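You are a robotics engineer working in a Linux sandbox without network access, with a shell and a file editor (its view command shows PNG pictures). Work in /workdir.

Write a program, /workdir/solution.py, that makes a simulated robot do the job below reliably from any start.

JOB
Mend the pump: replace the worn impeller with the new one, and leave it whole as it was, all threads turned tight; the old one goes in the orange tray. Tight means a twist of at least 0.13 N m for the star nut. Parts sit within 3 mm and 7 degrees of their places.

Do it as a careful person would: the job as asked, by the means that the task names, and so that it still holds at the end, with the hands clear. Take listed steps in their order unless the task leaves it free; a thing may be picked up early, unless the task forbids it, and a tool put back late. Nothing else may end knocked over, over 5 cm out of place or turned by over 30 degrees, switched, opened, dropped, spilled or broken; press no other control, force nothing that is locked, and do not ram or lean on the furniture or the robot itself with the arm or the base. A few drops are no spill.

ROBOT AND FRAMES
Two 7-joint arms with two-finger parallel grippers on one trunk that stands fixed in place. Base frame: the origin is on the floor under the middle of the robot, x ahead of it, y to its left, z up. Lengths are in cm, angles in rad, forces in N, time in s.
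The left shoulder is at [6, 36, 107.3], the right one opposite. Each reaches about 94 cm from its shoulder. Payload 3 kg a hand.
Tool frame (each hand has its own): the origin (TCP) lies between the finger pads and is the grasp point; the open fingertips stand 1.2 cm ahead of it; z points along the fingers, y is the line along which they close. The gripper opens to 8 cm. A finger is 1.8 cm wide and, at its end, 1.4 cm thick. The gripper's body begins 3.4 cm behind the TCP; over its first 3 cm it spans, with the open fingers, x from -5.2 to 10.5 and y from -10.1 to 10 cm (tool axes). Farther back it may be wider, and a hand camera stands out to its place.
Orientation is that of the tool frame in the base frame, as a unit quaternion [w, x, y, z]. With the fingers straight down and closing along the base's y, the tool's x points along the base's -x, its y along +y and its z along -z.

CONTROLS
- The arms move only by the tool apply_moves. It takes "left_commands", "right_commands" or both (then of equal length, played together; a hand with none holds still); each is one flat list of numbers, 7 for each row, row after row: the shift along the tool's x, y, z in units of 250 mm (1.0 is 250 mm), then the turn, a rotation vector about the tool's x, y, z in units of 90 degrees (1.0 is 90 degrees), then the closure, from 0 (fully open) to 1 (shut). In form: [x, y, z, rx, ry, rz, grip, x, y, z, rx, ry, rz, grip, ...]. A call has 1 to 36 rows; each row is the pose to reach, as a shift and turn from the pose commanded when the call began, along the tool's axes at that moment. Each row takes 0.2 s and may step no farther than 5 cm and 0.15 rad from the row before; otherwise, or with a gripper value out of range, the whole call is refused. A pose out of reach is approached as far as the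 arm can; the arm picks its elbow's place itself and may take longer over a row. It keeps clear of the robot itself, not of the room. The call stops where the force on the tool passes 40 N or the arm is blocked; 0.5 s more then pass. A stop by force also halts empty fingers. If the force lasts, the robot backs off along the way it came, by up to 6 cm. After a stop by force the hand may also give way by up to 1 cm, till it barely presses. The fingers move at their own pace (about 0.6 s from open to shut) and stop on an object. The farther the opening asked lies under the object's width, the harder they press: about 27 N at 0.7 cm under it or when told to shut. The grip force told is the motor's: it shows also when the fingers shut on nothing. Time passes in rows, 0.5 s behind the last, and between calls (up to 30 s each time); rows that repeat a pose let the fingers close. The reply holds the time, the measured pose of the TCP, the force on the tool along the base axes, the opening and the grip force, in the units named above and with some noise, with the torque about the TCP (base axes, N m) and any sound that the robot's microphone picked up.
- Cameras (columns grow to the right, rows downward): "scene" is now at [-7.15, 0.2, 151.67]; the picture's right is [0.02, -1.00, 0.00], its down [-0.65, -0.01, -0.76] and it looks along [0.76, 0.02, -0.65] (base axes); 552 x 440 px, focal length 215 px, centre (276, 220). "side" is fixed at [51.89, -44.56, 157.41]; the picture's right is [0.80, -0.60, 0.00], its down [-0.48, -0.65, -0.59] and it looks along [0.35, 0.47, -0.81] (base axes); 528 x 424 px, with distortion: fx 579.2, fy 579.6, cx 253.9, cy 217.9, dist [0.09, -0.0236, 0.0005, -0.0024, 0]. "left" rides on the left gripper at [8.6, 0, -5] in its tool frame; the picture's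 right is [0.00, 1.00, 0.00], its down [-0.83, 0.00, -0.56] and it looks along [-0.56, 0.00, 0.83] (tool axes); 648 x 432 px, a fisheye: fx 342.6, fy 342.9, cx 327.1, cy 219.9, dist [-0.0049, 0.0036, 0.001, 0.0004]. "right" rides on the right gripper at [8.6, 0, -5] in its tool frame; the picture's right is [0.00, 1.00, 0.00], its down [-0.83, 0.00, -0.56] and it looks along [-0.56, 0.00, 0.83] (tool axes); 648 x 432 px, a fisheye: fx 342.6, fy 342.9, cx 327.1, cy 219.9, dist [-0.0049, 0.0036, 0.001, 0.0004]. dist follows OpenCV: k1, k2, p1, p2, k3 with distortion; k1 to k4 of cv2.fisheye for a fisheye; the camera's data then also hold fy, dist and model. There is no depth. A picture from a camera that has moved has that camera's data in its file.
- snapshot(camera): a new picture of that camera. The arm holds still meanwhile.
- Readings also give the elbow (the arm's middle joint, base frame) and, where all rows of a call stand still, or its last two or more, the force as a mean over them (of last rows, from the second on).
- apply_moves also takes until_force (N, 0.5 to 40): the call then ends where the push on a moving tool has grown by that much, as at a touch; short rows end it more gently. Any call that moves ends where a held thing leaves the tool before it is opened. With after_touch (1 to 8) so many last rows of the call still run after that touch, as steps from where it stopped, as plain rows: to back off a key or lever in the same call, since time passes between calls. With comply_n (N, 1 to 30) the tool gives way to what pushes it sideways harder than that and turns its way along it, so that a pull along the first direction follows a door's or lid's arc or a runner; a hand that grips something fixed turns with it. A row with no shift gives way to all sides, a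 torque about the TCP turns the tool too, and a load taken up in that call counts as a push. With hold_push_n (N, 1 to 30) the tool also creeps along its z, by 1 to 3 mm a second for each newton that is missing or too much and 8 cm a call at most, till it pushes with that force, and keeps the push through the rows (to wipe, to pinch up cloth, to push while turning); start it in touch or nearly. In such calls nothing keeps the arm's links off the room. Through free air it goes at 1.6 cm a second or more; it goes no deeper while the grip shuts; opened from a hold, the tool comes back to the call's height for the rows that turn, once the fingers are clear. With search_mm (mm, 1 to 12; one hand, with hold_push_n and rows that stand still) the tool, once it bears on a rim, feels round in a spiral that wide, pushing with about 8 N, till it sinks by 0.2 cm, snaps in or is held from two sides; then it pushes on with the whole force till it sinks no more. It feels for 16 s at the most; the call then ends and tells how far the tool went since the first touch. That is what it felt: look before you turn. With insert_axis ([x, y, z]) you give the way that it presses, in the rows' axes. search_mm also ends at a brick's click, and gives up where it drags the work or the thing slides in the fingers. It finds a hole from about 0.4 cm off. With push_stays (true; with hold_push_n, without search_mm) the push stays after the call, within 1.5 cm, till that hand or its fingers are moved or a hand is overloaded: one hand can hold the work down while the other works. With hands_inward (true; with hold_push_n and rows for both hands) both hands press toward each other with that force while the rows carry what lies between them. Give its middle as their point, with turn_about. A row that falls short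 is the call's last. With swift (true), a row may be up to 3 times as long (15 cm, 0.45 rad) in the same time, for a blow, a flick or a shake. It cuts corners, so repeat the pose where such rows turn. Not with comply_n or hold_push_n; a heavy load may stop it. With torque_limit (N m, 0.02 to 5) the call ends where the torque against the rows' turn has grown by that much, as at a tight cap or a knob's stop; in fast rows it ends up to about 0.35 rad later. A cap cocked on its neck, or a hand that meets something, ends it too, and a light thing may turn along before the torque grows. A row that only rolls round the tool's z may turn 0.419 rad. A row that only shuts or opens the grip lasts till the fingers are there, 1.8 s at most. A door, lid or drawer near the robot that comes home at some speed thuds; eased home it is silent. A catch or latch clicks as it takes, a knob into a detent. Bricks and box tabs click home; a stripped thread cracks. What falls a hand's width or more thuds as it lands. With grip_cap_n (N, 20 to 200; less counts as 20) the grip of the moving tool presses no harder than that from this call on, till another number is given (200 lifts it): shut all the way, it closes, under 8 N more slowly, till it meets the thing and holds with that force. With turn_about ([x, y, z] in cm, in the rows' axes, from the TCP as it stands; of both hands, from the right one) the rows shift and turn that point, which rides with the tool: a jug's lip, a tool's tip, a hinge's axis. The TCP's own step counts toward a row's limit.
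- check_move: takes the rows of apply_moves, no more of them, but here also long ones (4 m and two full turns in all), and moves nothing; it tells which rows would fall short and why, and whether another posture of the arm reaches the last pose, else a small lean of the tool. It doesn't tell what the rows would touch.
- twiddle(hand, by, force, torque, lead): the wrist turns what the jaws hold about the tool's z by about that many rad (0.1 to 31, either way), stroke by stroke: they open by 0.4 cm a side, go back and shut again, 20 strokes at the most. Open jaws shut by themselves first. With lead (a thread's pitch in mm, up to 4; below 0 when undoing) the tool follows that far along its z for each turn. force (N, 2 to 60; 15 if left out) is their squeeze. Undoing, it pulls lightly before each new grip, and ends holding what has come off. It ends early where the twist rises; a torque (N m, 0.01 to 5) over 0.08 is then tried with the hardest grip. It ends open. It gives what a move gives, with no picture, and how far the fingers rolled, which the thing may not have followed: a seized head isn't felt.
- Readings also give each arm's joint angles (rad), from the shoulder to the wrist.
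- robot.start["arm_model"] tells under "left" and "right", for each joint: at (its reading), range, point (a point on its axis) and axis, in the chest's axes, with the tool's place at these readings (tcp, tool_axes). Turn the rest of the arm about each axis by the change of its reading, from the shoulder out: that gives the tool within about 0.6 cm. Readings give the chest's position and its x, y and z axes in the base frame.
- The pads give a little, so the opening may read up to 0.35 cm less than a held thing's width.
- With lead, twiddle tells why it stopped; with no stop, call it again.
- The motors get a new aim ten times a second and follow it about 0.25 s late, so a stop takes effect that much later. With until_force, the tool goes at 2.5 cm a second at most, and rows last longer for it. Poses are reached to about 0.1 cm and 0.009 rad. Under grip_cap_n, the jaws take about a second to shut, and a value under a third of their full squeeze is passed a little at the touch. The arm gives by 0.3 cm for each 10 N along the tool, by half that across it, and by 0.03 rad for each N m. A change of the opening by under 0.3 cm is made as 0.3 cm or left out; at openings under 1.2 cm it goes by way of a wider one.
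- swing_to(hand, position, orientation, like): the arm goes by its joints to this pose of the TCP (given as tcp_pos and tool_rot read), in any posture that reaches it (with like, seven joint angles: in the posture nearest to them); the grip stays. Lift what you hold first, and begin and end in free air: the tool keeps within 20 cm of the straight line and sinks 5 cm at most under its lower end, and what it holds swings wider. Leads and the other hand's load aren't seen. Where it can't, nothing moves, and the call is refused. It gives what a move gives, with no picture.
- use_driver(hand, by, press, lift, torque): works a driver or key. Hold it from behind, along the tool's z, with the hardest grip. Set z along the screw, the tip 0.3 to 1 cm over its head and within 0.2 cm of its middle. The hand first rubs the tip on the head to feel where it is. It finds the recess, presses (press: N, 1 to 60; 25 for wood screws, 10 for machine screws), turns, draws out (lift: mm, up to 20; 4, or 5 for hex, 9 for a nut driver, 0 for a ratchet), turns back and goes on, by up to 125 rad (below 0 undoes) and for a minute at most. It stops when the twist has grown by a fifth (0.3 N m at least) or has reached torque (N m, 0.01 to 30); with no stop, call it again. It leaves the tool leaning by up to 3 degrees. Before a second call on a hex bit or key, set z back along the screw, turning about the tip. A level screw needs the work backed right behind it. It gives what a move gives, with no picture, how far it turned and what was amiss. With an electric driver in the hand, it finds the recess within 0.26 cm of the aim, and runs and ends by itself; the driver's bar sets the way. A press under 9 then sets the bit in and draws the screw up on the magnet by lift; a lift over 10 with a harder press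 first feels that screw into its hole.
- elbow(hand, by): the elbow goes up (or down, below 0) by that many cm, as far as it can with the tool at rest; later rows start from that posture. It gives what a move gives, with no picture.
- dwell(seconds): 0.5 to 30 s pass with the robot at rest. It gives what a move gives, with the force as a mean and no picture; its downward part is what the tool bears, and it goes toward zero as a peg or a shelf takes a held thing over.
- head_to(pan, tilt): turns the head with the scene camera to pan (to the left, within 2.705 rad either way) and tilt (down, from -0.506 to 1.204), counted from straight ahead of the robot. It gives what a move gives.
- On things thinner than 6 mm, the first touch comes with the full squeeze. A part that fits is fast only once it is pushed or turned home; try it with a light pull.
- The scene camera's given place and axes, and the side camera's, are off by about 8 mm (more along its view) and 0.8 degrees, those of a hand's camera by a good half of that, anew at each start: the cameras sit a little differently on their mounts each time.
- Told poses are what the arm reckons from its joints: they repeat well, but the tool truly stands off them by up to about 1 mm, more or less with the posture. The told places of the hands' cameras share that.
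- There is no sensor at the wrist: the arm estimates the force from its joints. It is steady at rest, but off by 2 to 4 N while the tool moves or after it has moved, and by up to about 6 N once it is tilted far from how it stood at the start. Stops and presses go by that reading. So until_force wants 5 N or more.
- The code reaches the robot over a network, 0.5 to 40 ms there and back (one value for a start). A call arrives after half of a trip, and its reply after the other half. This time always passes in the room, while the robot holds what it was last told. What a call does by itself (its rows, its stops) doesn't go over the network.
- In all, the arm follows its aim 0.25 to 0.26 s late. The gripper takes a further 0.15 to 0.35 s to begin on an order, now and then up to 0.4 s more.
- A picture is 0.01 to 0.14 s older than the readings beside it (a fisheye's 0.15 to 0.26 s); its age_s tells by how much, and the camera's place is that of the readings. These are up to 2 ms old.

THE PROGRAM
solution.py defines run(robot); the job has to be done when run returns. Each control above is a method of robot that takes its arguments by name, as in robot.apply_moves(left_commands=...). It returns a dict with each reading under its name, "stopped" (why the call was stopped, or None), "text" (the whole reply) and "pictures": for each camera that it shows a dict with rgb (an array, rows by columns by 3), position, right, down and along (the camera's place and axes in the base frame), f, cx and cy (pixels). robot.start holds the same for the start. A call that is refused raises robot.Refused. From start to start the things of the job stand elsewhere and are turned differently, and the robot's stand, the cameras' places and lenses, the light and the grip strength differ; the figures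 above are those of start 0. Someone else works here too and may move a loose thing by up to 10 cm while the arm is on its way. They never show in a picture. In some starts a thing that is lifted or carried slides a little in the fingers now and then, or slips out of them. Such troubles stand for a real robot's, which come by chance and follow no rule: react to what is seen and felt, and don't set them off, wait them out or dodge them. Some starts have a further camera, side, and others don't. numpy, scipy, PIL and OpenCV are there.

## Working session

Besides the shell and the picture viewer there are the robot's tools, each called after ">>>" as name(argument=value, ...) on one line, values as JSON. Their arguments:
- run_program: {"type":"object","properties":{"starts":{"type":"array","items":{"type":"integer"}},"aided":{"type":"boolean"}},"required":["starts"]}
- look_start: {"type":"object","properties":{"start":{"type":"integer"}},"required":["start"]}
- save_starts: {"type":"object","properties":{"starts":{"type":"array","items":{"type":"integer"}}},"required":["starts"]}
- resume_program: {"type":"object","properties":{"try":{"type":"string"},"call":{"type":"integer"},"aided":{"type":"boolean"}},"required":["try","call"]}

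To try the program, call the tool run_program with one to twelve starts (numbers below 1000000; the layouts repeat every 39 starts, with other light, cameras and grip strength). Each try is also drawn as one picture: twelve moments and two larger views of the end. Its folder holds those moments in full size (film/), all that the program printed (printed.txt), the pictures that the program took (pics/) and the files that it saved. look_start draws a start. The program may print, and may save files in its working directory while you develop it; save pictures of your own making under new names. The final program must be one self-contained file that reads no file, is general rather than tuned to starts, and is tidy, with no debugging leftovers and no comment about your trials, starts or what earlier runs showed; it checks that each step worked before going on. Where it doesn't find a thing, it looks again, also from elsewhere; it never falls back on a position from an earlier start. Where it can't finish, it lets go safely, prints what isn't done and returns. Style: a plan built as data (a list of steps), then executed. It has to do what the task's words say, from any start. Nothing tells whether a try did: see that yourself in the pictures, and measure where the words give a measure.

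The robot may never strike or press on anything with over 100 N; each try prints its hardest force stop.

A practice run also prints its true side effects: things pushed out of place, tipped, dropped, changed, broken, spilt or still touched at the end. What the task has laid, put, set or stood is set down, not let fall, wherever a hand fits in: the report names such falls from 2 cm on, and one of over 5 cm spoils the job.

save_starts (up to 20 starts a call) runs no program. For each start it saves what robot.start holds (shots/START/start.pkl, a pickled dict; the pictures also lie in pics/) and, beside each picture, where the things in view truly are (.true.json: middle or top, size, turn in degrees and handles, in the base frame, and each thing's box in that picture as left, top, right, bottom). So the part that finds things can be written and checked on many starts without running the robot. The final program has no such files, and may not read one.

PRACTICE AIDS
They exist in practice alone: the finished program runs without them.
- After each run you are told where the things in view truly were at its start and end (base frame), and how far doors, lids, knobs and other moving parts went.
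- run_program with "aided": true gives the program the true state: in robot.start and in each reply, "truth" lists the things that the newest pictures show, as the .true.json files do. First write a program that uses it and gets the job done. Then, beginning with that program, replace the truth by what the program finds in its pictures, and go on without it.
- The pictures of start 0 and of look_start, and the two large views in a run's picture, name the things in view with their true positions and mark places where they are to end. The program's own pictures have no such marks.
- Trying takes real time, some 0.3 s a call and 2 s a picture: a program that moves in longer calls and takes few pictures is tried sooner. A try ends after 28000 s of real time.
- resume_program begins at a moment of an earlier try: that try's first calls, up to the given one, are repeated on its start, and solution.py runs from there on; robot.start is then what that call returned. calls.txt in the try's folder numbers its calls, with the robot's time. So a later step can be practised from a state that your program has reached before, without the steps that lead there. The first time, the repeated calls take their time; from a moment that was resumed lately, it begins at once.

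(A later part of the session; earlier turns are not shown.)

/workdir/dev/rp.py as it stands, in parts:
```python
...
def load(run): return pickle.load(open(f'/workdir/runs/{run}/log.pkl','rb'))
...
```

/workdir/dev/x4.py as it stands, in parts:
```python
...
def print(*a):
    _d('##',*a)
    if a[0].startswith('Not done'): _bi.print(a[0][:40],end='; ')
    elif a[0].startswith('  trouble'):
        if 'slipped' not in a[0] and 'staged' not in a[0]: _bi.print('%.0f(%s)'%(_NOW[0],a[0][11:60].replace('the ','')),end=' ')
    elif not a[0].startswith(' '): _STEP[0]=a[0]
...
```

```bash
cd /workdir; sed -n 260,560p dev/src/g_job.py; cat dev/hook.py
```

```text
    def release(self, hand):
        load, hand.load = hand.load, None
        self.bench.top = (hand.tool @ load.frame)[:3, 2]
        hand.jaws(load.width + PLAY)
        hand.move(raised(hand.tool, HOVER))

    def let_go(self, hand, thing):
        """Open the fingers round what they hold, which is now this thing, and look at it."""
        self.bench.things.append(thing)
        self.release(hand)
        view = self.look(hand)
        if thing.slot or not self.bench.in_tray(thing.frame):
            self.bench.locate(view, thing)
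        return thing

    def set_down(self, hand, spots, seen=lambda view: None):
        """Stand the hand's load on the best of the places that spots gives."""
        bench, load = self.bench, hand.load
        tool = self.approach(hand, lambda: placing(bench, hand, load, spots()), 3, seen)
        if hand.feel(raised(tool, 0.5), 0.5) < 0.15:
            hand.feel(raised(tool, -1), 0.15)
        if hand.tool[2, 3] > tool[2, 3] + 0.9:
            raise Trouble(f"the {load.kind.name} does not come to stand")
        if load.fallen:
            return self.release(hand)
        frame = hand.tool @ load.frame
        return self.let_go(hand, Thing(load.kind, upright((*frame[:2, 3], bench.floor(frame)),
                                                         heading(frame))))

    def park(self, hand):
        kind = hand.load.kind
        self.set_down(hand, lambda: self.bench.free_spots(kind, [hand]))

    def stand_up(self, kind):
        """If a missing part has toppled or lies on the pump, stand it on the board by stages."""
        bench = self.bench
        for _ in range(5):
            thing = self.hunt(kind)
            hands = [hand for hand in self.hands
                     if thing and thing.fallen and righting(bench, hand, thing) is not None]
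            if not hands:
                return
            bench.things.append(thing)
            try:
                self.pick(hands[0], thing, partial(righting, bench, hands[0], thing))
            finally:
                bench.forget(thing)
            self.park(hands[0])

    def insert(self, hand, slot):
        """Slide the hand's load onto its shaft or studs, and push it home if it snaps in."""
        bench, load = self.bench, hand.load
        hand.heard = ""
        for search_mm in (2, 3, 4):
            tool = self.approach(hand, lambda: placing(bench, hand, load, [bench.pump @ slot.seat]),
                                 slot.pin + 1, bench.refit_pump)
            if not hand.firm:
                raise Trouble(f"the {load.kind.name} has slid in the fingers")
            home = raised(tool, slot.thread)
            entered = self.sink(hand, home, search_mm)
            if entered and slot.snaps:
                hand.feel(raised(home, -1.4), 0.1, force=23)
                if "snap" not in hand.heard:
                    hand.feel(raised(home, -1.4), 0.1, force=30)
            if "snap" in hand.heard if slot.snaps else entered:
                return self.let_go(hand, Thing(load.kind, raised(slot.seat, slot.thread), slot))
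        raise Trouble(f"the {load.kind.name} does not go on")

    def sink(self, hand, home, search_mm):
        """Lower the load, and feel round for the hole if it bears too soon; True if it went in."""
        for force in (6, 8):
            if hand.tool[2, 3] > home[2, 3] + 0.2:
                hand.feel(raised(home, -0.4), 0.2, force)
        touch = hand.tool[2, 3]
        if touch > home[2, 3] + 0.2:
            hand.play([(np.eye(4), 0)] * 2, hold_push_n=6, search_mm=search_mm,
                      insert_axis=(-UP @ hand.tool[:3, :3]).tolist())
        return hand.tool[2, 3] < max(home[2, 3] + 0.25, touch - 0.3) and apart(hand.tool, home) < 0.42

    def reach_nut(self, nut, way):
        """Bring the open fingers round a nut on its stud; gives the stroke that turns it."""
        bench, hand = self.bench, self.left
        self.use(hand)
        self.approach(hand, lambda: stroke(bench, hand, nut, way)[0], HOVER,
                      lambda view: bench.locate(view, nut), NUT.width + PLAY)
        tool, back = stroke(bench, hand, nut, way)
        hand.jaws(STROKE_OPENING)
        hand.move(raised(tool, 2.5))
        if hand.feel(tool, 0.4, force=8) > 0.25:
            raise Trouble("the fingers met something above the nut")
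        return tool, back

    def spin_nut(self, tool, back, turns, **options):
        """Turn the nut by quick strokes until they are stopped; gives the turns that are left."""
        hand = self.left
        while turns > 0:
            hand.move(tool)
            steps = hand.turn(back, 4)
            rows = ([(step, STROKE_OPENING) for step in steps[1:]]
                    + [(step, 1.2) for step in steps[::-1]] + [(steps[0], STROKE_OPENING)])
            if not hand.play(rows * 3, swift=True, **options):
                hand.jaws(STROKE_OPENING)
                break
            turns -= 3 * abs(back) / math.tau
        return turns

    def wring(self, nut, tool, back):
        """Turn a nut on by one slow stroke with the hardest grip; gives the twist that it bore.

        The arm's sense of twist is coarse, so it counts only if the nut stood still as well:
        the fingers then ride over its lobes, and their gap swings.
        """
        hand = self.left
        hand.move(turned(tool, back))
        step = hand.turn(-NOTCH, 1)[1]
        hand.play([(step, STROKE_OPENING)])
        idle = hand.twist
        self.grip(hand, nut)
        peak, swing = hand.twist, 0.0
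        for _ in range(round(back / NOTCH) - 1):
            gap = hand.gap
            went_on = hand.play([(step, 0)])
            peak, swing = max(peak, hand.twist), swing + abs(hand.gap - gap)
            if not went_on or (swing > RIDDEN and peak - idle > TIGHT + 2 * TWIST_MARGIN):
                break
        hand.jaws(STROKE_OPENING)
        return peak - (idle + hand.twist) / 2 if swing > RIDDEN else 0.0

    def turn_down(self, nut):
        """Do a nut up until it is tight."""
        tool, back = self.reach_nut(nut, -1)
        thread = nut.slot.thread
        turns = thread / THREAD_PITCH if nut.lift() > thread / 2 else 0
        for _ in range(12):
            turns = max(self.spin_nut(tool, back, turns, torque_limit=0.3), 0.5)
            twist = self.wring(nut, tool, back)
            if twist >= TIGHT + TWIST_MARGIN:
                break
        else:
            raise Trouble("the nut does not come to bear")
        nut.frame = nut.slot.seat
        self.left.move(raised(self.left.tool, HOVER))
        self.bench.locate(self.look(self.left), nut)
        if not nut.is_on():
            raise Trouble("the nut has not gone down")
        print(f"  it bears a twist of {twist:.2f} N m")

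    # The steps.

    def unscrew(self, nut):
        tool, back = self.reach_nut(nut, 1)
        thread = nut.slot.thread
        turns = thread / THREAD_PITCH + 0.6 if nut.lift() < thread / 2 else 2
        if self.spin_nut(tool, back, turns) > 0:
            raise Trouble(f"the nut does not turn: {self.left.stopped}")
        nut.frame = raised(nut.slot.seat, thread)

    def take_off(self, slot):
        thing = self.bench.in_slot(slot)
        if thing:
            if slot.thread:
                self.unscrew(thing)
            self.park(self.fetch(thing, self.bench.free_spots(thing.kind, [self.left])))

    def discard(self):
        bench = self.bench
        worn = next((thing for thing in bench.things if thing.kind is WORN), None) or self.find(WORN)
        tray = self.find(TRAY)
        if worn.slot or not bench.in_tray(worn.frame):
            self.set_down(self.fetch(worn, bench.tray_spots()), bench.tray_spots,
                          lambda view: bench.locate(view, tray))
        if not bench.in_tray(self.find(WORN).frame):
            raise Trouble("the worn impeller is not in the tray")

    def put_on(self, slot):
        bench, lift = self.bench, slot.thread + 0.25
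        thing = bench.in_slot(slot)
        if not (thing and thing.is_on(lift)):
            hand = self.fetch(thing or self.find(slot.kinds[0]), [bench.pump @ slot.seat])
            thing = self.insert(hand, slot)
            if not thing.is_on(lift):
                raise Trouble(f"the {thing.kind.name} is not home")
            if slot.thread and thing.lift() < 0.15:
                bench.forget(thing)
                bench.top = -UP
                raise Trouble("the nut slides over the thread, so it is on its head")

    def screw_on(self, slot):
        """Put a nut on its stud, unless it is there, and do it up."""
        self.put_on(slot)
        self.turn_down(self.bench.in_slot(slot))

    def check(self):
        """See that the housing and the nuts sit home, and the worn impeller is in the tray."""
        bench, hand = self.bench, self.left
        self.take_stock()
        self.discard()
        self.use(hand)
        self.travel(hand, self.round_the_pump(hand)[0], opening=8)
        view = self.look(hand)
        for slot in (HOUSING_SLOT, *NUT_SLOTS):
            thing = bench.in_slot(slot)
            if thing:
                bench.locate(view, thing)
            if not (thing and thing.is_on()):
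                raise Trouble(f"the {slot.kinds[0].name} does not sit home")

    def free_hands(self):
        """Open fingers that squeeze something in place, and set down what is carried."""
        for hand in self.hands:
            if hand.load:
                self.park(hand)
            elif hand.gap > hand.opening + 0.3:
                hand.jaws(hand.gap + 0.5)

    def recover(self):
        self.free_hands()
        if self.left.calibrated:
            for kind in self.bench.missing():
                if kind is not TRAY:
                    self.stand_up(kind)
            self.take_stock()

    def withdraw(self):
        """Take the hands away; a load with no better place is set down right where it is."""
        with suppress(Trouble):
            self.free_hands()
        for hand in self.hands:
            if hand.load:
                hand.load = None
                hand.feel(raised(hand.tool, self.bench.level - hand.tool[2, 3]), 0.2)
                hand.jaws(hand.gap + PLAY)
        for hand in self.hands:
            if self.bench.pump is not None:
                self.travel(hand, raised(hand.tool, max(self.bench.level + 16 - hand.tool[2, 3], 0)))
            hand.move(hand.rest)


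# ------------------------------------------------------------------ the plan

ATTEMPTS = 8
NUTS = list(enumerate(NUT_SLOTS, 1))
PLAN = [
    ("find the job board", Job.find_board),
    ("find the pump", Job.find_pump),
    ("feel the board's height", Job.touch_board),
    ("find the loose things", Job.take_stock),
    *[(f"take off star nut {number}", Job.take_off, slot) for number, slot in NUTS],
    ("take off the housing", Job.take_off, HOUSING_SLOT),
    ("pull off the keeper", Job.take_off, KEEPER_SLOT),
    ("put the worn impeller in the tray", Job.discard),
    ("put on the new impeller", Job.put_on, IMPELLER_SLOT),
    ("press on the keeper", Job.put_on, KEEPER_SLOT),
    ("put on the housing", Job.put_on, HOUSING_SLOT),
    *[(f"screw on star nut {number}", Job.screw_on, slot) for number, slot in NUTS],
    *[(f"go over star nut {number} again", Job.screw_on, slot) for number, slot in NUTS],
    ("check the work", Job.check),
]


def attempt(robot, action, *arguments):
    """Run an action; True if it went without trouble."""
    try:
        action(*arguments)
        return True
    except (Trouble, robot.Refused, ArithmeticError, ValueError) as trouble:
        print(f"  trouble: {trouble}")
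        return False


def run(robot):
    job = Job(robot)
    for index, (title, step, *arguments) in enumerate(PLAN):
        print(title)
        for failed in range(ATTEMPTS):
            if (not failed or attempt(robot, job.recover)) and attempt(robot, step, job, *arguments):
                break
        else:
            print("Not done:", "; ".join(title for title, *_ in PLAN[index:]))
            break
    attempt(robot, job.withdraw)


# ======================================================================= DEV HOOK
import pickle as _pk, time as _tm, traceback as _tb, builtins as _bi, sys as _sy
cv2.setNumThreads(1)
_LOG=[]; _NOW=[0.0]; _PIC=[0]; _TRUTH=[[]]; _T0=_tm.time()
_dbg=open('debug.txt','w')
def _d(*a): _bi.print('%7.1f'%_NOW[0],*a,file=_dbg); _dbg.flush()
def print(*a):
    _d('##',*a)
    if a[0].startswith(('  trouble','Not done')): _bi.print('%.0f'%_NOW[0],_STEP[0],*a)
    elif not a[0].startswith(' '): _STEP[0]=a[0]
_STEP=['']
def _r(x,n=2): return np.round(np.asarray(x,float),n).tolist()
class _Spy:
    def __init__(s,robot): s._r=robot; s.start=robot.start; s.Refused=robot.Refused
    def __getattr__(s,name):
        f=getattr(s._r,name)
        def g(**kw):
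            r=f(**kw); e=dict(name=name,truth=r.get('truth'),t=r.get('time_s',_NOW[0]),step=_STEP[0]); _NOW[0]=e['t']
            if r.get('truth'): _TRUTH[0]=r['truth']
            for k in r:
                if k.endswith(('tcp_pos','tool_rot','finger_gap','_force','torque','angles')): e[k]=r[k]
            if name=='snapshot':
                e['pic']=dict(r['pictures'][kw['camera']]); _d('pic',len(_LOG)+1)
                e['pic']['rgb']=cv2.imencode('.png',e['pic']['rgb'])[1]; e['state']=_state()
            if name=='apply_moves':
                h='left' if 'left_commands' in kw else 'right'; R=Rotation.from_quat(np.roll(r[h+'_tool_rot'],-1)).as_matrix()
                heard=[l for l in r['text'].split('\n') if l.startswith('heard')]
                _d('  %d %s n%d'%(len(_LOG)+1,h[0],len(kw[h+'_commands'])//7),_r(r[h+'_tcp_pos']),'yaw %.0f lean %.0f'%(math.degrees(heading(R)),math.degrees(math.acos(min(1,-R[2,2])))),'gap',r[h+'_finger_gap'],'F',_r(r[h+'_force'],1),{k:v for k,v in kw.items() if not k.endswith(('commands','axis'))} or '',r['stopped'] or '',*heard)
                e['stopped']=r['stopped']; e['heard']=heard; e['kw']=kw
                if 'search_mm' in kw: _d('      ',r['text'][-420:].replace('\n',' | '))
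            _LOG.append(e); return r
        return g
_JOB=[None]
def _state():
    j=_JOB[0]; b=j.bench
    th=lambda t: t and (t.kind.name,t.frame.copy(),SLOTS.index(t.slot) if t.slot else None)
    return dict(level=b.level,pump=b.pump,board=b.board and (b.board.frame,b.board.half),things=[th(t) for t in b.things],
                hands=[dict(tool=h.tool,gap=h.gap,opening=h.opening,mount=h.mount,cal=h.calibrated,load=th(h.load),firm=h.firm) for h in j.hands])
_init=Job.__init__
def _ji(self,robot): _init(self,robot); _JOB[0]=self
Job.__init__=_ji
_fit=fit
def fit(sightings,frames,spread,slide=0):
    x,sh=_fit(sightings,frames,spread,slide)
    f=_sy._getframe(1); who=f.f_code.co_name
    while who in ("fit_standing","<genexpr>","best","<listcomp>"): f=f.f_back; who=f.f_code.co_name
    _d('    fit',who,_r(x[:9],3),_r(sh)); return x,sh
_upd=Bench.update; _LAST=['']
def _u(self,*a,**k):
    _upd(self,*a,**k); s=' '.join('%s(%.0f,%.0f)'%(t.kind.name[:4],*t.frame[:2,3]) for t in self.things if not t.slot)
    if s!=_LAST[0]: _d('    things',s)
    _LAST[0]=s
Bench.update=_u
_run=run
def run(robot):
    try: _run(_Spy(robot))
    except Exception: _bi.print(_tb.format_exc()[-900:]); _d(_tb.format_exc())
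    finally:
        _pk.dump(dict(log=_LOG,start={k:v for k,v in robot.start.items() if k!='pictures'},state=_state()),open('log.pkl','wb'))
        _bi.print('end t=%.0f real=%.0f cpu=%.0f rss=%d'%(_NOW[0],_tm.time()-_T0,_tm.process_time(),__import__('resource').getrusage(0).ru_maxrss//1024))
```

```bash
cd /workdir; cat dev/x4.py; cat dev/t46.py; for s in 50 1; do echo == $s; cat runs/032_start$s/printed.txt | head -40; done
```

```text
# staged drops over the pump, whole job
_rng=None; _TODO=set()
_TN={NUT:'star nut',HOUSING:'pump housing',KEEPER:'impeller keeper',NEW:'new impeller',WORN:'worn impeller'}
def print(*a):
    _d('##',*a)
    if a[0].startswith('Not done'): _bi.print(a[0][:40],end='; ')
    elif a[0].startswith('  trouble'):
        if 'slipped' not in a[0] and 'staged' not in a[0]: _bi.print('%.0f(%s)'%(_NOW[0],a[0][11:60].replace('the ','')),end=' ')
    elif not a[0].startswith(' '): _STEP[0]=a[0]
_follow=Hand.follow
def _f(self,path,**o):
    if _STEP[0] in _TODO and self.load and not self.load.fallen and not o:
        b=_JOB[0].bench; k=self.load.kind; tree=KDTree(skin(placed(b.pump_shape(),b.pump))[:,:2])
        seats=[b.pump@s.seat for s in SLOTS if k in s.kinds]
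        near=[i for i,t in enumerate(path) if min(apart(t@self.load.frame,s) for s in seats)>1.2 and tree.query((t@self.load.frame)[:2,3])[0]<(0.6 if k is not HOUSING else 2)]
        if near:
            i=int(_rng.choice(near)); _TODO.discard(_STEP[0]); _follow(self,path[:i+1]); _bi.print('|'+k.name[:4],end=' ')
            self.play([(np.eye(4),k.width+0.7)])
    return _follow(self,path,**o)
Hand.follow=_f
_hunt=Job.hunt
def _h(self,kind):
    th=_hunt(self,kind); b=self.bench
    c=[t for t in _TRUTH[0] if t['name']==_TN[kind] and not any(o.kind is kind and np.linalg.norm(b.where(o)[:2,3]-t['centre'][:2])<1.2 for o in b.things)]
    s='%s/%s'%('%.0f'%math.degrees(math.acos(min(th.frame[2,2],1)))+'f'*th.fallen if th else None, '%d@%.0f'%(c[0]['tilt'],c[0]['centre'][2]) if c else '-')
    _d('HUNT',kind.name,s,th and _r(apply(th.frame,kind.middle())),c); _bi.print(s,end=' '); return th
Job.hunt=_h
_DONE=[]
def _topple(job):
    if _DONE or _rng.random()<0.5: return
    _DONE.append(1); b,h=job.bench,job.left; nut=job.find(NUT)
    job.pick(h,nut,partial(picking,b,h,nut,b.free_spots(NUT,[h]),[(PITCHES.max(),0.25)]))
    h.load.fallen=True; h.load.frame=pose(apply(h.load.frame,NUT.middle()),spin((0,-math.pi/2,0))@h.load.frame[:3,:3])@pose(-NUT.middle())
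    if levelling(h.load.frame)[0,2]<0: h.load.frame=h.load.frame@pose(2*NUT.middle(),spin((math.pi,0,0)))
    _bi.print('|topple',end=' '); job.park(h); raise Trouble('staged')
def _arm(job):
    global _rng
    _rng=np.random.default_rng(int(abs(job.robot.start['left_tcp_pos'][0])*100)+7)
    _TODO.update([_rng.choice(['take off star nut 2','screw on star nut 2','put on the new impeller','put the worn impeller in the tray']),_rng.choice(['pull off the keeper','press on the keeper']),_rng.choice(['take off the housing','put on the housing'])])
PLAN.insert(5,('topple',_topple)); PLAN.insert(0,('arm',_arm)); ATTEMPTS=4
PLAN[:]=[p for p in PLAN if 'again' not in p[0]]
_a=sys.argv[1:] if 'sys' in dir() else __import__('sys').argv[1:]
__import__('sys').argv[1:]=[]
exec(open('/workdir/dev/t43.py').read())
S=pickle.load(open('/workdir/dev/hunts.pkl','rb'))
for k in map(int,_a):
    s=S[k]; b=bench_of(s['pics'][0]['state']); kind=KN[s['name']]; c=np.array(s['seen']['centre']); vs=[]
    for e in s['pics']:
        v,h=view_of(e); b.on_board(v); vs.append(v)
    P=b.likely_places(vs[:4],kind); print(k,s['name'][:4],s['seen']['tilt'],c[2],[round(float(np.linalg.norm(p-c)),1) for p in P],end=' ')
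    cache='/tmp/th%d.pkl'%k
    if os.path.exists(cache): f=pickle.load(open(cache,'rb')); th=Thing(kind,f,fallen=True,on_its_head=f[2,2]<-0.3)
    else:
        th=b.fallen_at(vs[:4] if kind is HOUSING else vs[4:],kind,P[0])
        if th: pickle.dump(th.frame,open(cache,'wb'))
    if th and th.fallen:
        b.things.append(th)
        for h in hands_of(s['run']):
            t=time.time(); tool=righting(b,h,th)
            if tool is None: print(h.side[0],None,end=' '); continue
            ld=replace(th,frame=invert(tool)@th.frame); b.forget(th); pl=placing(b,h,ld,b.free_spots(kind,[h])); b.things.append(th)
            pit=lambda T: math.degrees(math.atan2(-T[2,0],-T[2,2]))
            print(h.side[0],'pitch %.0f side %.0f z %.1f'%(pit(tool),math.degrees(math.asin(tool[2,1])),tool[2,3]-c[2]),pl is not None and '-> %.0f tilt %.0f z %.2f low %.2f'%(pit(pl),tilt(pl@ld.frame),pl[2,3]-b.level,hull(placed(kind.shape,pl@ld.frame))[:,2].min()-b.level),'%.0fs'%(time.time()-t),end='; ')
    print(flush=True)
== 50
|topple 89f/90@76 4/180@76 |hous 65f/65@81 739(fingers met something above housing) 65f/65@81 822(fingers met something above housing) 65f/65@81 906(fingers met something above housing) Not done:; end t=915 real=1872 cpu=226 rss=259
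== 1
|hous 14f/14@83 560(fingers met something above housing) 23f/23@83 643(fingers met something above housing) 24f/24@83 727(fingers met something above housing) Not done:; end t=734 real=1537 cpu=190 rss=242
```

```bash
cd /workdir; for s in 50 1 44; do echo == $s; grep -n -B8 "met something above the housing" runs/032_start$s/debug.txt | grep -v "fit \|pic" | cut -c1-220 | head -40; grep HUNT runs/032_start$s/debug.txt | cut -c1-260; done
```

```text
== 50
455-  698.6 HUNT housing 65f/65@81 [75.18, 10.21, 80.46] [{'name': 'pump housing', 'centre': [74.7, 10.8, 80.6], 'size': [8.2, 10.6, 4.7], 'yaw': -115.0, 'tilt': 65, 'foot_top_z': [74.8, 86.4]}]
456-  733.2   269 l n20 [75.43, 12.01, 86.92] yaw -92 lean 38 gap 3.82 F [0.6, -0.4, 1.7]  
457-  735.2   270 l n7 [74.85, 12.62, 85.52] yaw -71 lean 46 gap 3.82 F [-1.5, -0.3, 2.8]  
458-  735.9   271 l n1 [74.85, 12.62, 85.51] yaw -71 lean 46 gap 3.82 F [-1.5, -0.3, 2.8]  
460-  735.9     things oran(82,-14) hous(75,9) new (73,17) star(74,24) star(67,14) star(67,19)
461-  737.6   273 l n3 [74.86, 12.63, 85.64] yaw -71 lean 46 gap 3.82 F [-1.4, 0.2, 3.0]  
462-  739.4   274 l n9 [74.92, 12.72, 83.97] yaw -71 lean 46 gap 3.82 F [0.0, 0.1, 1.3] {'until_force': 8} stopped in row 6 (left hand): the force on the tool changed by as much as was asked; the commanded pose now lies 
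463:  739.4 ##   trouble: the fingers met something above the housing
--
521-  781.8 HUNT housing 65f/65@81 [74.88, 10.22, 80.42] [{'name': 'pump housing', 'centre': [74.3, 10.8, 80.6], 'size': [8.2, 10.6, 4.7], 'yaw': -102.0, 'tilt': 65, 'foot_top_z': [75.2, 86.0]}]
522-  816.3   294 l n20 [75.14, 11.84, 87.14] yaw -92 lean 37 gap 3.86 F [-0.7, -0.2, 3.0]  
523-  818.4   295 l n8 [74.55, 12.61, 85.5] yaw -67 lean 47 gap 3.86 F [-1.1, 0.9, 0.9]  
524-  819.1   296 l n1 [74.55, 12.61, 85.49] yaw -67 lean 47 gap 3.86 F [-1.1, 0.9, 1.0]  
526-  820.9   298 l n3 [74.55, 12.66, 85.6] yaw -67 lean 47 gap 3.86 F [-2.0, 0.7, 1.0]  
527-  822.5   299 l n9 [74.5, 12.78, 84.1] yaw -67 lean 46 gap 3.89 F [0.0, 2.4, 1.2] {'until_force': 8} stopped in row 6 (left hand): the force on the tool changed by as much as was asked; the commanded pose now lies on
528:  822.5 ##   trouble: the fingers met something above the housing
--
587-  866.0 HUNT housing 65f/65@81 [75.01, 10.19, 80.46] [{'name': 'pump housing', 'centre': [74.5, 10.8, 80.6], 'size': [8.2, 10.6, 4.7], 'yaw': -126.0, 'tilt': 65, 'foot_top_z': [74.3, 86.8]}]
588-  900.5   320 l n20 [75.17, 11.96, 86.91] yaw -90 lean 39 gap 3.86 F [-0.6, -0.2, 1.8]  
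589-  902.4   321 l n7 [74.7, 12.67, 85.57] yaw -70 lean 46 gap 3.86 F [-0.7, -1.8, 2.0]  
590-  903.1   322 l n1 [74.71, 12.66, 85.57] yaw -70 lean 46 gap 3.86 F [-0.7, -1.9, 2.0]  
592-  904.8   324 l n3 [74.71, 12.53, 85.61] yaw -70 lean 46 gap 3.86 F [-0.5, -1.3, 2.3]  
593-  906.4   325 l n9 [74.76, 12.66, 84.32] yaw -70 lean 46 gap 3.86 F [0.2, 0.8, 3.4] {'until_force': 8} stopped in row 6 (left hand): the force on the tool changed by as much as was asked; the commanded pose now lies 
594:  906.4 ##   trouble: the fingers met something above the housing
  266.2 HUNT star nut 89f/90@76 [66.39, 15.08, 76.11] [{'name': 'star nut', 'centre': [66.4, 15.1, 76.1], 'size': [2.1, 2.0, 1.4], 'yaw': -70.0, 'tilt': 90, 'foot_top_z': [75.1, 77.1]}]
  355.1 HUNT star nut 4/180@76 [66.55, 14.5, 75.85] [{'name': 'star nut', 'centre': [66.6, 14.5, 75.8], 'size': [2.1, 2.0, 1.4], 'yaw': -66.0, 'tilt': 180, 'foot_top_z': [75.1, 76.5]}]
  698.6 HUNT housing 65f/65@81 [75.18, 10.21, 80.46] [{'name': 'pump housing', 'centre': [74.7, 10.8, 80.6], 'size': [8.2, 10.6, 4.7], 'yaw': -115.0, 'tilt': 65, 'foot_top_z': [74.8, 86.4]}]
  781.8 HUNT housing 65f/65@81 [74.88, 10.22, 80.42] [{'name': 'pump housing', 'centre': [74.3, 10.8, 80.6], 'size': [8.2, 10.6, 4.7], 'yaw': -102.0, 'tilt': 65, 'foot_top_z': [75.2, 86.0]}]
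  866.0 HUNT housing 65f/65@81 [75.01, 10.19, 80.46] [{'name': 'pump housing', 'centre': [74.5, 10.8, 80.6], 'size': [8.2, 10.6, 4.7], 'yaw': -126.0, 'tilt': 65, 'foot_top_z': [74.3, 86.8]}]
== 1
283-  518.2 HUNT housing 14f/14@83 [76.5, 18.27, 82.59] [{'name': 'pump housing', 'centre': [76.2, 18.5, 83.2], 'size': [8.2, 10.6, 4.7], 'yaw': -108.0, 'tilt': 14, 'foot_top_z': [79.5, 86.9]}]
284-  552.8   190 l n20 [77.31, 18.38, 90.44] yaw -59 lean 12 gap 3.85 F [-1.8, 1.7, -0.8]  
285-  555.1   191 l n9 [76.95, 18.78, 88.95] yaw -18 lean 15 gap 3.85 F [-1.4, 0.7, -0.1]  
286-  555.9   192 l n1 [76.95, 18.77, 88.95] yaw -18 lean 15 gap 3.85 F [-1.4, 0.8, -0.1]  
288-  555.9     things oran(84,3) hous(76,18) new (68,-2) star(69,27) star(75,27) star(64,23)
289-  558.1   194 l n3 [76.84, 18.64, 88.94] yaw -18 lean 15 gap 3.85 F [-1.0, 0.5, -0.1]  
290-  560.2   195 l n8 [76.94, 18.81, 86.42] yaw -18 lean 14 gap 3.85 F [-1.5, 1.5, 3.4] {'until_force': 8} stopped in row 8 (left hand): the force on the tool changed by as much as was asked; the commanded pose now lies
291:  560.2 ##   trouble: the fingers met something above the housing
--
349-  601.7 HUNT housing 23f/23@83 [76.73, 18.31, 82.44] [{'name': 'pump housing', 'centre': [76.5, 18.7, 83.0], 'size': [8.2, 10.6, 4.7], 'yaw': -109.0, 'tilt': 23, 'foot_top_z': [78.6, 87.4]}]
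350-  636.2   215 l n20 [77.37, 18.68, 90.53] yaw -64 lean 17 gap 3.85 F [-0.2, 0.2, 1.0]  
351-  638.8   216 l n10 [77.3, 19.08, 88.61] yaw -19 lean 23 gap 3.85 F [-1.2, -0.2, -0.6]  
352-  639.5   217 l n1 [77.3, 19.08, 88.6] yaw -19 lean 23 gap 3.85 F [-1.2, -0.3, -0.6]  
354-  641.4   219 l n3 [77.42, 19.08, 88.7] yaw -19 lean 23 gap 3.85 F [-1.7, 0.3, -1.2]  
355-  643.4   220 l n9 [77.39, 19.02, 86.51] yaw -19 lean 23 gap 3.85 F [0.4, 0.6, -0.2] {'until_force': 8} stopped in row 7 (left hand): the force on the tool changed by as much as was asked; the commanded pose now lies
356:  643.4 ##   trouble: the fingers met something above the housing
--
414-  684.7 HUNT housing 24f/24@83 [76.75, 18.29, 82.4] [{'name': 'pump housing', 'centre': [76.5, 18.7, 83.0], 'size': [8.2, 10.6, 4.7], 'yaw': -109.0, 'tilt': 24, 'foot_top_z': [78.6, 87.4]}]
415-  719.2   240 l n20 [77.27, 18.65, 90.38] yaw -64 lean 18 gap 3.85 F [-1.3, 1.9, 0.6]  
416-  721.8   241 l n10 [77.41, 19.09, 88.64] yaw -19 lean 24 gap 3.85 F [-0.8, 0.5, -0.3]  
417-  722.5   242 l n1 [77.41, 19.1, 88.64] yaw -19 lean 24 gap 3.85 F [-0.7, 0.5, -0.4]  
419-  724.7   244 l n3 [77.42, 18.98, 88.65] yaw -19 lean 24 gap 3.85 F [-1.1, 0.9, -0.5]  
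420-  726.6   245 l n9 [77.4, 19.01, 86.51] yaw -19 lean 23 gap 3.85 F [-0.4, 2.2, 0.1] {'until_force': 8} stopped in row 7 (left hand): the force on the tool changed by as much as was asked; the commanded pose now lies 
421:  726.6 ##   trouble: the fingers met something above the housing
  518.2 HUNT housing 14f/14@83 [76.5, 18.27, 82.59] [{'name': 'pump housing', 'centre': [76.2, 18.5, 83.2], 'size': [8.2, 10.6, 4.7], 'yaw': -108.0, 'tilt': 14, 'foot_top_z': [79.5, 86.9]}]
  601.7 HUNT housing 23f/23@83 [76.73, 18.31, 82.44] [{'name': 'pump housing', 'centre': [76.5, 18.7, 83.0], 'size': [8.2, 10.6, 4.7], 'yaw': -109.0, 'tilt': 23, 'foot_top_z': [78.6, 87.4]}]
  684.7 HUNT housing 24f/24@83 [76.75, 18.29, 82.4] [{'name': 'pump housing', 'centre': [76.5, 18.7, 83.0], 'size': [8.2, 10.6, 4.7], 'yaw': -109.0, 'tilt': 24, 'foot_top_z': [78.6, 87.4]}]
== 44
346-  603.9   208 l n20 [77.44, 26.45, 90.16] yaw -66 lean 22 gap 3.88 F [-0.9, -0.9, 0.9]  
347-  608.5   209 l n20 [80.72, 27.31, 86.69] yaw 60 lean 44 gap 3.88 F [3.6, -0.7, -1.3]  
348-  610.2   210 l n6 [80.39, 27.53, 85.66] yaw 80 lean 47 gap 3.88 F [1.8, -0.1, 0.4]  
349-  610.9   211 l n1 [80.39, 27.53, 85.67] yaw 80 lean 47 gap 3.88 F [1.8, -0.2, 0.5]  
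351-  610.9     things oran(88,6) hous(81,24) new (69,12) star(76,31) star(70,28) star(78,28)
352-  612.7   213 l n3 [80.52, 27.53, 85.76] yaw 80 lean 47 gap 3.88 F [1.8, -0.1, -1.4]  
353-  614.3   214 l n9 [80.53, 27.65, 84.59] yaw 80 lean 47 gap 3.88 F [3.0, 0.3, -0.7] {'until_force': 8} stopped in row 5 (left hand): the force on the tool changed by as much as was asked; the commanded pose now lies 
354:  614.3 ##   trouble: the fingers met something above the housing
  354.4 HUNT star nut 3/180@76 [77.98, 27.58, 75.8] [{'name': 'star nut', 'centre': [77.9, 27.7, 75.8], 'size': [2.1, 2.0, 1.4], 'yaw': -2.0, 'tilt': 180, 'foot_top_z': [75.1, 76.5]}]
  569.3 HUNT housing 65f/65@81 [80.58, 25.11, 80.62] [{'name': 'pump housing', 'centre': [80.0, 25.8, 80.8], 'size': [8.2, 10.6, 4.7], 'yaw': -87.0, 'tilt': 65, 'foot_top_z': [76.1, 85.5]}]
  654.4 HUNT housing 66f/66@81 [80.67, 25.08, 80.64] [{'name': 'pump housing', 'centre': [80.1, 25.7, 80.8], 'size': [8.2, 10.6, 4.7], 'yaw': -90.0, 'tilt': 66, 'foot_top_z': [76.0, 85.6]}]
  763.3 HUNT housing 0/0@77 [76.56, 38.7, 76.87] [{'name': 'pump housing', 'centre': [76.3, 39.2, 77.4], 'size': [8.2, 10.6, 4.7], 'yaw': -154.0, 'tilt': 0, 'foot_top_z': [75.1, 79.8]}]
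  859.5 HUNT keeper 91f/90@76 [77.06, 26.11, 75.9] [{'name': 'impeller keeper', 'centre': [77.1, 26.2, 75.8], 'size': [1.4, 1.4, 1.4], 'yaw': -118.0, 'tilt': 90, 'foot_top_z': [75.0, 76.6]}]
```

```bash
cd /workdir; for s in 3 39 25; do echo == $s; cat runs/032_start$s/printed.txt | head -5 | cut -c1-900; done; echo; grep -n "HUNT" runs/032_start3/debug.txt | cut -c1-240 | head -12
```

```text
== 3
|topple 91f/90@76 4/180@76 |keep 90f/90@76 90f/90@76 2/0@76 |new  130f/130@76 180f/180@76 1171(fingers missed new impeller) 1186(new impeller is not as it should be) 180f/180@76 179f/180@76 178f/180@76 130f/130@76 180f/180@76 Not done:; end t=1642 real=3251 cpu=292 rss=293
== 39
|topple 90f/90@76 3/180@76 |worn 130f/130@76 849(worn impeller is not as it should be) 130f/130@76 130f/130@76 172f/172@76 180f/180@76 179f/180@76 1353(worn impeller is not as it should be) 179f/180@76 179f/180@76 180f/180@76 145f/145@76 180f/180@76 1832(worn impeller is not as it should be) Not done:; end t=1840 real=3391 cpu=346 rss=306
== 25
|topple 91f/90@76 3/180@76 |star 90f/90@76 572(fingers missed star nut) 91f/90@76 91f/90@76 6/180@76 |hous 146f/146@78 90f/90@80 0/0@77 |keep 179f/180@76 1373(fingers met something above keeper) 179f/180@76 1442(fingers met something above keeper) 179f/180@76 1512(fingers missed keeper) Not done:; end t=1521 real=3173 cpu=368 rss=308

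176:  261.6 HUNT star nut 91f/90@76 [75.21, 22.03, 76.12] [{'name': 'star nut', 'centre': [75.2, 22.1, 76.1], 'size': [2.1, 2.0, 1.4], 'yaw': 150.0, 'tilt': 90, 'foot_top_z': [74.7, 77.5]}]
256:  350.6 HUNT star nut 4/180@76 [75.39, 21.94, 75.83] [{'name': 'star nut', 'centre': [75.3, 22.0, 75.8], 'size': [2.1, 2.0, 1.4], 'yaw': -171.0, 'tilt': 180, 'foot_top_z': [75.1, 76.5]}]
483:  737.5 HUNT keeper 90f/90@76 [74.66, 20.06, 75.86] [{'name': 'impeller keeper', 'centre': [74.5, 20.1, 75.8], 'size': [1.4, 1.4, 1.4], 'yaw': -108.0, 'tilt': 90, 'foot_top_z': [75.0, 76.6]}]
565:  834.0 HUNT keeper 90f/90@76 [70.59, 23.29, 75.78] [{'name': 'impeller keeper', 'centre': [70.6, 23.4, 75.8], 'size': [1.4, 1.4, 1.4], 'yaw': 152.0, 'tilt': 90, 'foot_top_z': [75.1, 76.6]}]
646:  932.7 HUNT keeper 2/0@76 [70.61, 23.38, 75.76] [{'name': 'impeller keeper', 'centre': [70.6, 23.4, 75.8], 'size': [1.4, 1.4, 1.4], 'yaw': -13.0, 'tilt': 0, 'foot_top_z': [75.1, 76.5]}]
773: 1046.9 HUNT new impeller 130f/130@76 [74.33, 9.2, 76.72] [{'name': 'new impeller', 'centre': [74.6, 9.4, 76.4], 'size': [4.4, 4.4, 2.0], 'yaw': -36.0, 'tilt': 130, 'foot_top_z': [73.4, 79.4]}]
854: 1143.1 HUNT new impeller 180f/180@76 [81.4, 22.19, 76.62] [{'name': 'new impeller', 'centre': [81.3, 22.2, 76.1], 'size': [4.4, 4.4, 2.0], 'yaw': -138.0, 'tilt': 180, 'foot_top_z': [75.1, 77.1]}]
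934: 1229.9 HUNT new impeller 180f/180@76 [88.54, 21.1, 76.64] [{'name': 'new impeller', 'centre': [88.5, 21.1, 76.1], 'size': [4.4, 4.4, 2.0], 'yaw': -149.0, 'tilt': 180, 'foot_top_z': [75.1, 77.1]}]
1014: 1319.8 HUNT new impeller 179f/180@76 [80.55, 22.24, 76.58] [{'name': 'new impeller', 'centre': [80.5, 22.3, 76.1], 'size': [4.4, 4.4, 2.0], 'yaw': -44.0, 'tilt': 180, 'foot_top_z': [75.1, 77.1]}]
1095: 1413.1 HUNT new impeller 178f/180@76 [80.6, 22.29, 76.64] [{'name': 'new impeller', 'centre': [80.5, 22.3, 76.1], 'size': [4.4, 4.4, 2.0], 'yaw': 36.0, 'tilt': 180, 'foot_top_z': [75.1, 77.1]}]
1175: 1508.8 HUNT new impeller 130f/130@76 [79.88, 21.63, 76.75] [{'name': 'new impeller', 'centre': [80.2, 21.8, 76.4], 'size': [4.4, 4.4, 2.0], 'yaw': 148.0, 'tilt': 130, 'foot_top_z': [73.4, 79.4]}]
1255: 1596.6 HUNT new impeller 180f/180@76 [81.51, 21.5, 76.63] [{'name': 'new impeller', 'centre': [81.4, 21.6, 76.1], 'size': [4.4, 4.4, 2.0], 'yaw': 55.0, 'tilt': 180, 'foot_top_z': [75.1, 77.1]}]
```

```bash
cd /workdir; sed -n '773,800p;1175,1200p' runs/032_start3/debug.txt | grep -v "pic \|fit " | cut -c1-200; python3 - <<'E'
import pickle
S=pickle.load(open('dev/hunts.pkl','rb'))
for i,s in enumerate(S): print(i,s['run'],s['name'],s['seen']['tilt'],end=' | ')
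E
cat dev/t44.py
```

```text
 1046.9 HUNT new impeller 130f/130@76 [74.33, 9.2, 76.72] [{'name': 'new impeller', 'centre': [74.6, 9.4, 76.4], 'size': [4.4, 4.4, 2.0], 'yaw': -36.0, 'tilt': 130, 'foot_top_z': [73.4, 79.4]}]
 1068.5   418 l n12 [73.78, 9.05, 81.2] yaw -158 lean 22 gap 5.31 F [-0.4, 0.7, 1.4]  
 1069.2   419 l n1 [73.78, 9.05, 81.19] yaw -158 lean 22 gap 5.31 F [-0.3, 0.8, 1.5]  
 1069.2     things oran(86,-2) hous(75,35) new (74,9) worn(85,-2) keep(71,23) star(75,22) star(71,19) star(75,28)
 1071.2   421 l n3 [73.83, 8.98, 81.22] yaw -158 lean 23 gap 5.31 F [0.1, 1.1, 0.8]  
 1073.5   422 l n9 [73.82, 9.06, 77.14] yaw -158 lean 23 gap 5.31 F [-0.6, 2.1, 1.5] {'until_force': 8} 
 1074.7   423 l n3 [73.81, 8.97, 77.22] yaw -158 lean 23 gap 5.31 F [-0.6, 1.2, 1.1]  
 1076.1   424 l n1 [73.79, 8.98, 77.22] yaw -158 lean 23 gap 4.19 F [0.1, 0.4, 0.8]  
 1077.5   425 l n4 [73.79, 8.94, 78.18] yaw -158 lean 23 gap 4.19 F [0.1, 1.3, 0.1] {'until_force': 14} 
 1080.4   426 l n12 [73.78, 9.01, 81.58] yaw -158 lean 23 gap 4.19 F [0.6, -0.5, 0.2] {'until_force': 14} 
 1081.8   427 l n4 [73.81, 8.98, 83.04] yaw -158 lean 23 gap 4.19 F [0.0, 1.4, 0.4]  
 1086.8   428 l n20 [73.1, 17.03, 86.22] yaw -51 lean 32 gap 4.17 F [1.5, 1.2, -0.4]  
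 1091.3   429 l n20 [81.13, 24.69, 86.08] yaw 84 lean 44 gap 4.17 F [-0.3, -1.3, 1.2]  
 1093.7   430 l n9 [81.3, 25.05, 80.49] yaw 90 lean 45 gap 4.17 F [-0.4, 0.2, 1.8]  
 1093.7     things oran(86,-2) hous(75,35) worn(85,-2) keep(71,23) star(75,22) star(71,19) star(75,28)
 1095.5   432 l n3 [81.3, 25.06, 80.49] yaw 90 lean 45 gap 4.17 F [-0.4, 0.4, 2.0]  
 1097.3   433 l n6 [81.29, 24.94, 77.93] yaw 90 lean 45 gap 4.17 F [1.5, 0.4, 1.9] {'until_force': 6} 
 1099.3   434 l n10 [81.3, 24.94, 77.37] yaw 90 lean 45 gap 4.17 F [0.8, 0.0, 2.7] {'until_force': 6} stopped in row 8 (left hand): the force on the tool changed by as much as was asked; the commanded
 1100.5   435 l n1 [81.3, 24.94, 77.36] yaw 90 lean 45 gap 5.26 F [0.5, -0.3, 2.6]  
 1101.8   436 l n4 [81.23, 24.95, 81.38] yaw 90 lean 45 gap 5.26 F [0.6, 0.3, 1.0]  
 1103.0   437 l n3 [81.2, 24.97, 82.13] yaw 90 lean 45 gap 5.26 F [0.6, 0.2, 0.1]  
 1105.8   438 l n11 [80.86, 21.91, 94.21] yaw 82 lean 0 gap 7.97 F [-0.2, 0.1, 0.8]  
 1106.5   439 l n1 [80.86, 21.91, 94.22] yaw 82 lean 0 gap 7.97 F [-0.4, 0.1, 1.0]  
 1110.8   441 l n17 [78.3, 25.44, 94.17] yaw -9 lean 0 gap 7.97 F [-0.5, -0.6, 0.3]  
 1508.8 HUNT new impeller 130f/130@76 [79.88, 21.63, 76.75] [{'name': 'new impeller', 'centre': [80.2, 21.8, 76.4], 'size': [4.4, 4.4, 2.0], 'yaw': 148.0, 'tilt': 130, 'foot_top_z': [73.4, 79.4]}]
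 1525.1   609 l n10 [79.38, 21.37, 81.23] yaw -151 lean 6 gap 5.26 F [0.3, 0.1, 1.8]  
 1525.9   610 l n1 [79.38, 21.38, 81.24] yaw -152 lean 6 gap 5.26 F [0.1, 0.1, 1.8]  
 1525.9     things oran(86,-2) hous(75,35) new (80,21) worn(85,-2) keep(71,23) star(75,22) star(71,19) star(75,28)
 1527.6   612 l n3 [79.38, 21.38, 81.24] yaw -152 lean 6 gap 5.26 F [0.2, 0.1, 1.8]  
 1530.0   613 l n9 [79.34, 21.42, 77.21] yaw -151 lean 6 gap 5.26 F [-0.5, 0.1, 2.6] {'until_force': 8} 
 1531.1   614 l n3 [79.4, 21.41, 77.22] yaw -151 lean 6 gap 5.26 F [-1.4, 1.1, 2.1]  
 1532.8   615 l n1 [79.4, 21.41, 77.22] yaw -151 lean 6 gap 4.21 F [-1.5, 0.6, 1.9]  
 1534.1   616 l n4 [79.35, 21.41, 78.19] yaw -151 lean 6 gap 4.21 F [1.0, 0.7, -0.7] {'until_force': 14} 
 1537.0   617 l n12 [79.44, 21.45, 81.57] yaw -151 lean 6 gap 4.21 F [-0.1, 0.5, 1.0] {'until_force': 14} 
 1538.4   618 l n4 [79.4, 21.43, 83.08] yaw -151 lean 6 gap 4.21 F [-0.6, 0.6, 0.1]  
 1543.4   619 l n20 [76.14, 23.99, 81.71] yaw -31 lean 25 gap 4.21 F [1.5, 1.1, 0.2]  
 1548.0   620 l n20 [81.33, 24.97, 80.43] yaw 90 lean 45 gap 4.21 F [-0.3, 0.3, 1.7]  
 1548.9   621 l n2 [81.31, 25.08, 80.42] yaw 90 lean 45 gap 4.21 F [-0.6, -0.1, 1.5]  
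 1548.9     things oran(86,-2) hous(75,35) worn(85,-2) keep(71,23) star(75,22) star(71,19) star(75,28)
 1550.7   623 l n3 [81.33, 24.97, 80.41] yaw 90 lean 45 gap 4.21 F [0.0, -0.2, 1.5]  
 1552.4   624 l n6 [81.28, 25.09, 77.84] yaw 90 lean 45 gap 4.21 F [0.0, -0.1, 2.0] {'until_force': 6} 
 1554.1   625 l n10 [81.26, 25.04, 77.32] yaw 90 lean 45 gap 4.21 F [1.0, -0.9, 2.3] {'until_force': 6} stopped in row 6 (left hand): the force on the tool changed by as much as was asked; the command
 1555.2   626 l n1 [81.26, 25.04, 77.31] yaw 90 lean 45 gap 5.31 F [1.0, -0.8, 2.0]  
 1556.6   627 l n4 [81.27, 25.07, 81.32] yaw 90 lean 45 gap 5.31 F [-0.1, -0.3, 1.4]  
 1557.8   628 l n3 [81.26, 25.09, 82.16] yaw 90 lean 45 gap 5.31 F [-0.1, 0.0, 1.6]  
 1560.5   629 l n11 [80.78, 22.06, 94.21] yaw 82 lean 0 gap 7.99 F [0.4, 0.1, 0.0]  
 1561.2   630 l n1 [80.78, 22.06, 94.21] yaw 82 lean 0 gap 7.99 F [0.4, 0.1, 0.2]  
0 030_start1 star nut 90 | 1 030_start1 star nut 0 | 2 030_start1 keeper 90 | 3 030_start1 keeper 0 | 4 030_start1 housing 180 | 5 030_start1 housing 180 | 6 030_start25 star nut 90 | 7 030_start25 star nut 180 | 8 030_start25 star nut 90 | 9 030_start25 star nut 180 | 10 030_start25 keeper 0 | 11 030_start25 keeper 0 | 12 030_start25 keeper 0 | 13 030_start3 star nut 90 | 14 030_start3 star nut 0 | 15 030_start3 star nut 90 | 16 030_start3 star nut 90 | 17 030_start3 star nut 180 | 18 030_start3 keeper 0 | 19 030_start3 keeper 0 | 20 030_start3 keeper 0 | 21 030_start3 keeper 0 | 22 030_start39 star nut 90 | 23 030_start39 star nut 180 | 24 030_start39 housing 65 | 25 030_start41 star nut 90 | 26 030_start41 star nut 90 | 27 030_start41 star nut 180 | 28 030_start41 housing 1 | 29 030_start41 housing 1 | 30 030_start42 star nut 90 | 31 030_start42 star nut 0 | 32 030_start42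 star nut 90 | 33 030_start42 star nut 180 | 34 030_start42 keeper 90 | 35 030_start42 keeper 90 | 36 030_start42 keeper 90 | 37 030_start42 keeper 0 | 38 030_start42 housing 150 | 39 030_start42 housing 150 | 40 030_start44 star nut 90 | 41 030_start44 star nut 0 | 42 030_start44 star nut 90 | 43 030_start44 star nut 180 | 44 030_start44 housing 65 | 45 030_start44 housing 0 | 46 030_start44 keeper 0 | 47 030_start44 keeper 0 | 48 030_start46 star nut 90 | 49 030_start46 star nut 180 | 50 030_start46 housing 65 | 51 030_start46 housing 65 | 52 030_start49 star nut 90 | 53 030_start49 star nut 180 | 54 030_start49 housing 146 | 55 030_start49 housing 146 | 56 030_start50 star nut 0 | 57 030_start50 star nut 90 | 58 030_start50 star nut 180 | 59 030_start50 keeper 90 | 60 030_start50 keeper 0 | 61 030_start50 housing 1 | 62 030_start50 housing 1 | 63 030_start51 star nut 90 | 64 030_start51 star nut 0 | 65 030_start51 star nut 90 | 66 030_start51 star nut 90 | 67 030_start51 star nut 0 | 68 030_start51 housing 146 | 69 030_start51 keeper 0 | 70 030_start51 keeper 0 | 71 030_start56 star nut 90 | 72 030_start56 star nut 180 | 73 030_start56 star nut 90 | 74 030_start56 star nut 180 | 75 030_start56 housing 146 | 76 030_start56 housing 146 | 77 030_start56 keeper 180 | 78 030_start56 keeper 90 | 79 030_start56 keeper 90 | 80 030_start56 keeper 134 | exec(open('/workdir/dev/rp.py').read())
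TN={NUT:'star nut',HOUSING:'pump housing',KEEPER:'impeller keeper',NEW:'new impeller',WORN:'worn impeller'}
out=[]
for run in sys.argv[1:]:
    L=load(run)['log']; P=[(i,e) for i,e in enumerate(L) if 'pic' in e]; j=0
    while j+3<len(P):
        g=[e for _,e in P[j:j+4]]
        if all(abs(e['state']['hands'][0]['tool'][2,3]-e['state']['level']-19)<0.25 for e in g) and P[j+3][0]-P[j][0]<12:
            b=bench_of(g[0]['state']); kinds=b.missing()
            if kinds:
                kind=kinds[0]; c=[t for e in g for t in (e['truth'] or []) if t['name']==TN[kind] and not any(o.kind is kind and np.linalg.norm(b.where(o)[:2,3]-t['centre'][:2])<1.2 for o in b.things)]
                if c: out.append(dict(run=run,at=P[j][0]+1,name=kind.name,seen=c[0],pics=[e for _,e in P[j:j+8]]))
            j+=4
        else: j+=1
pickle.dump(out,open('/workdir/dev/hunts.pkl','wb')); print(len(out))
```

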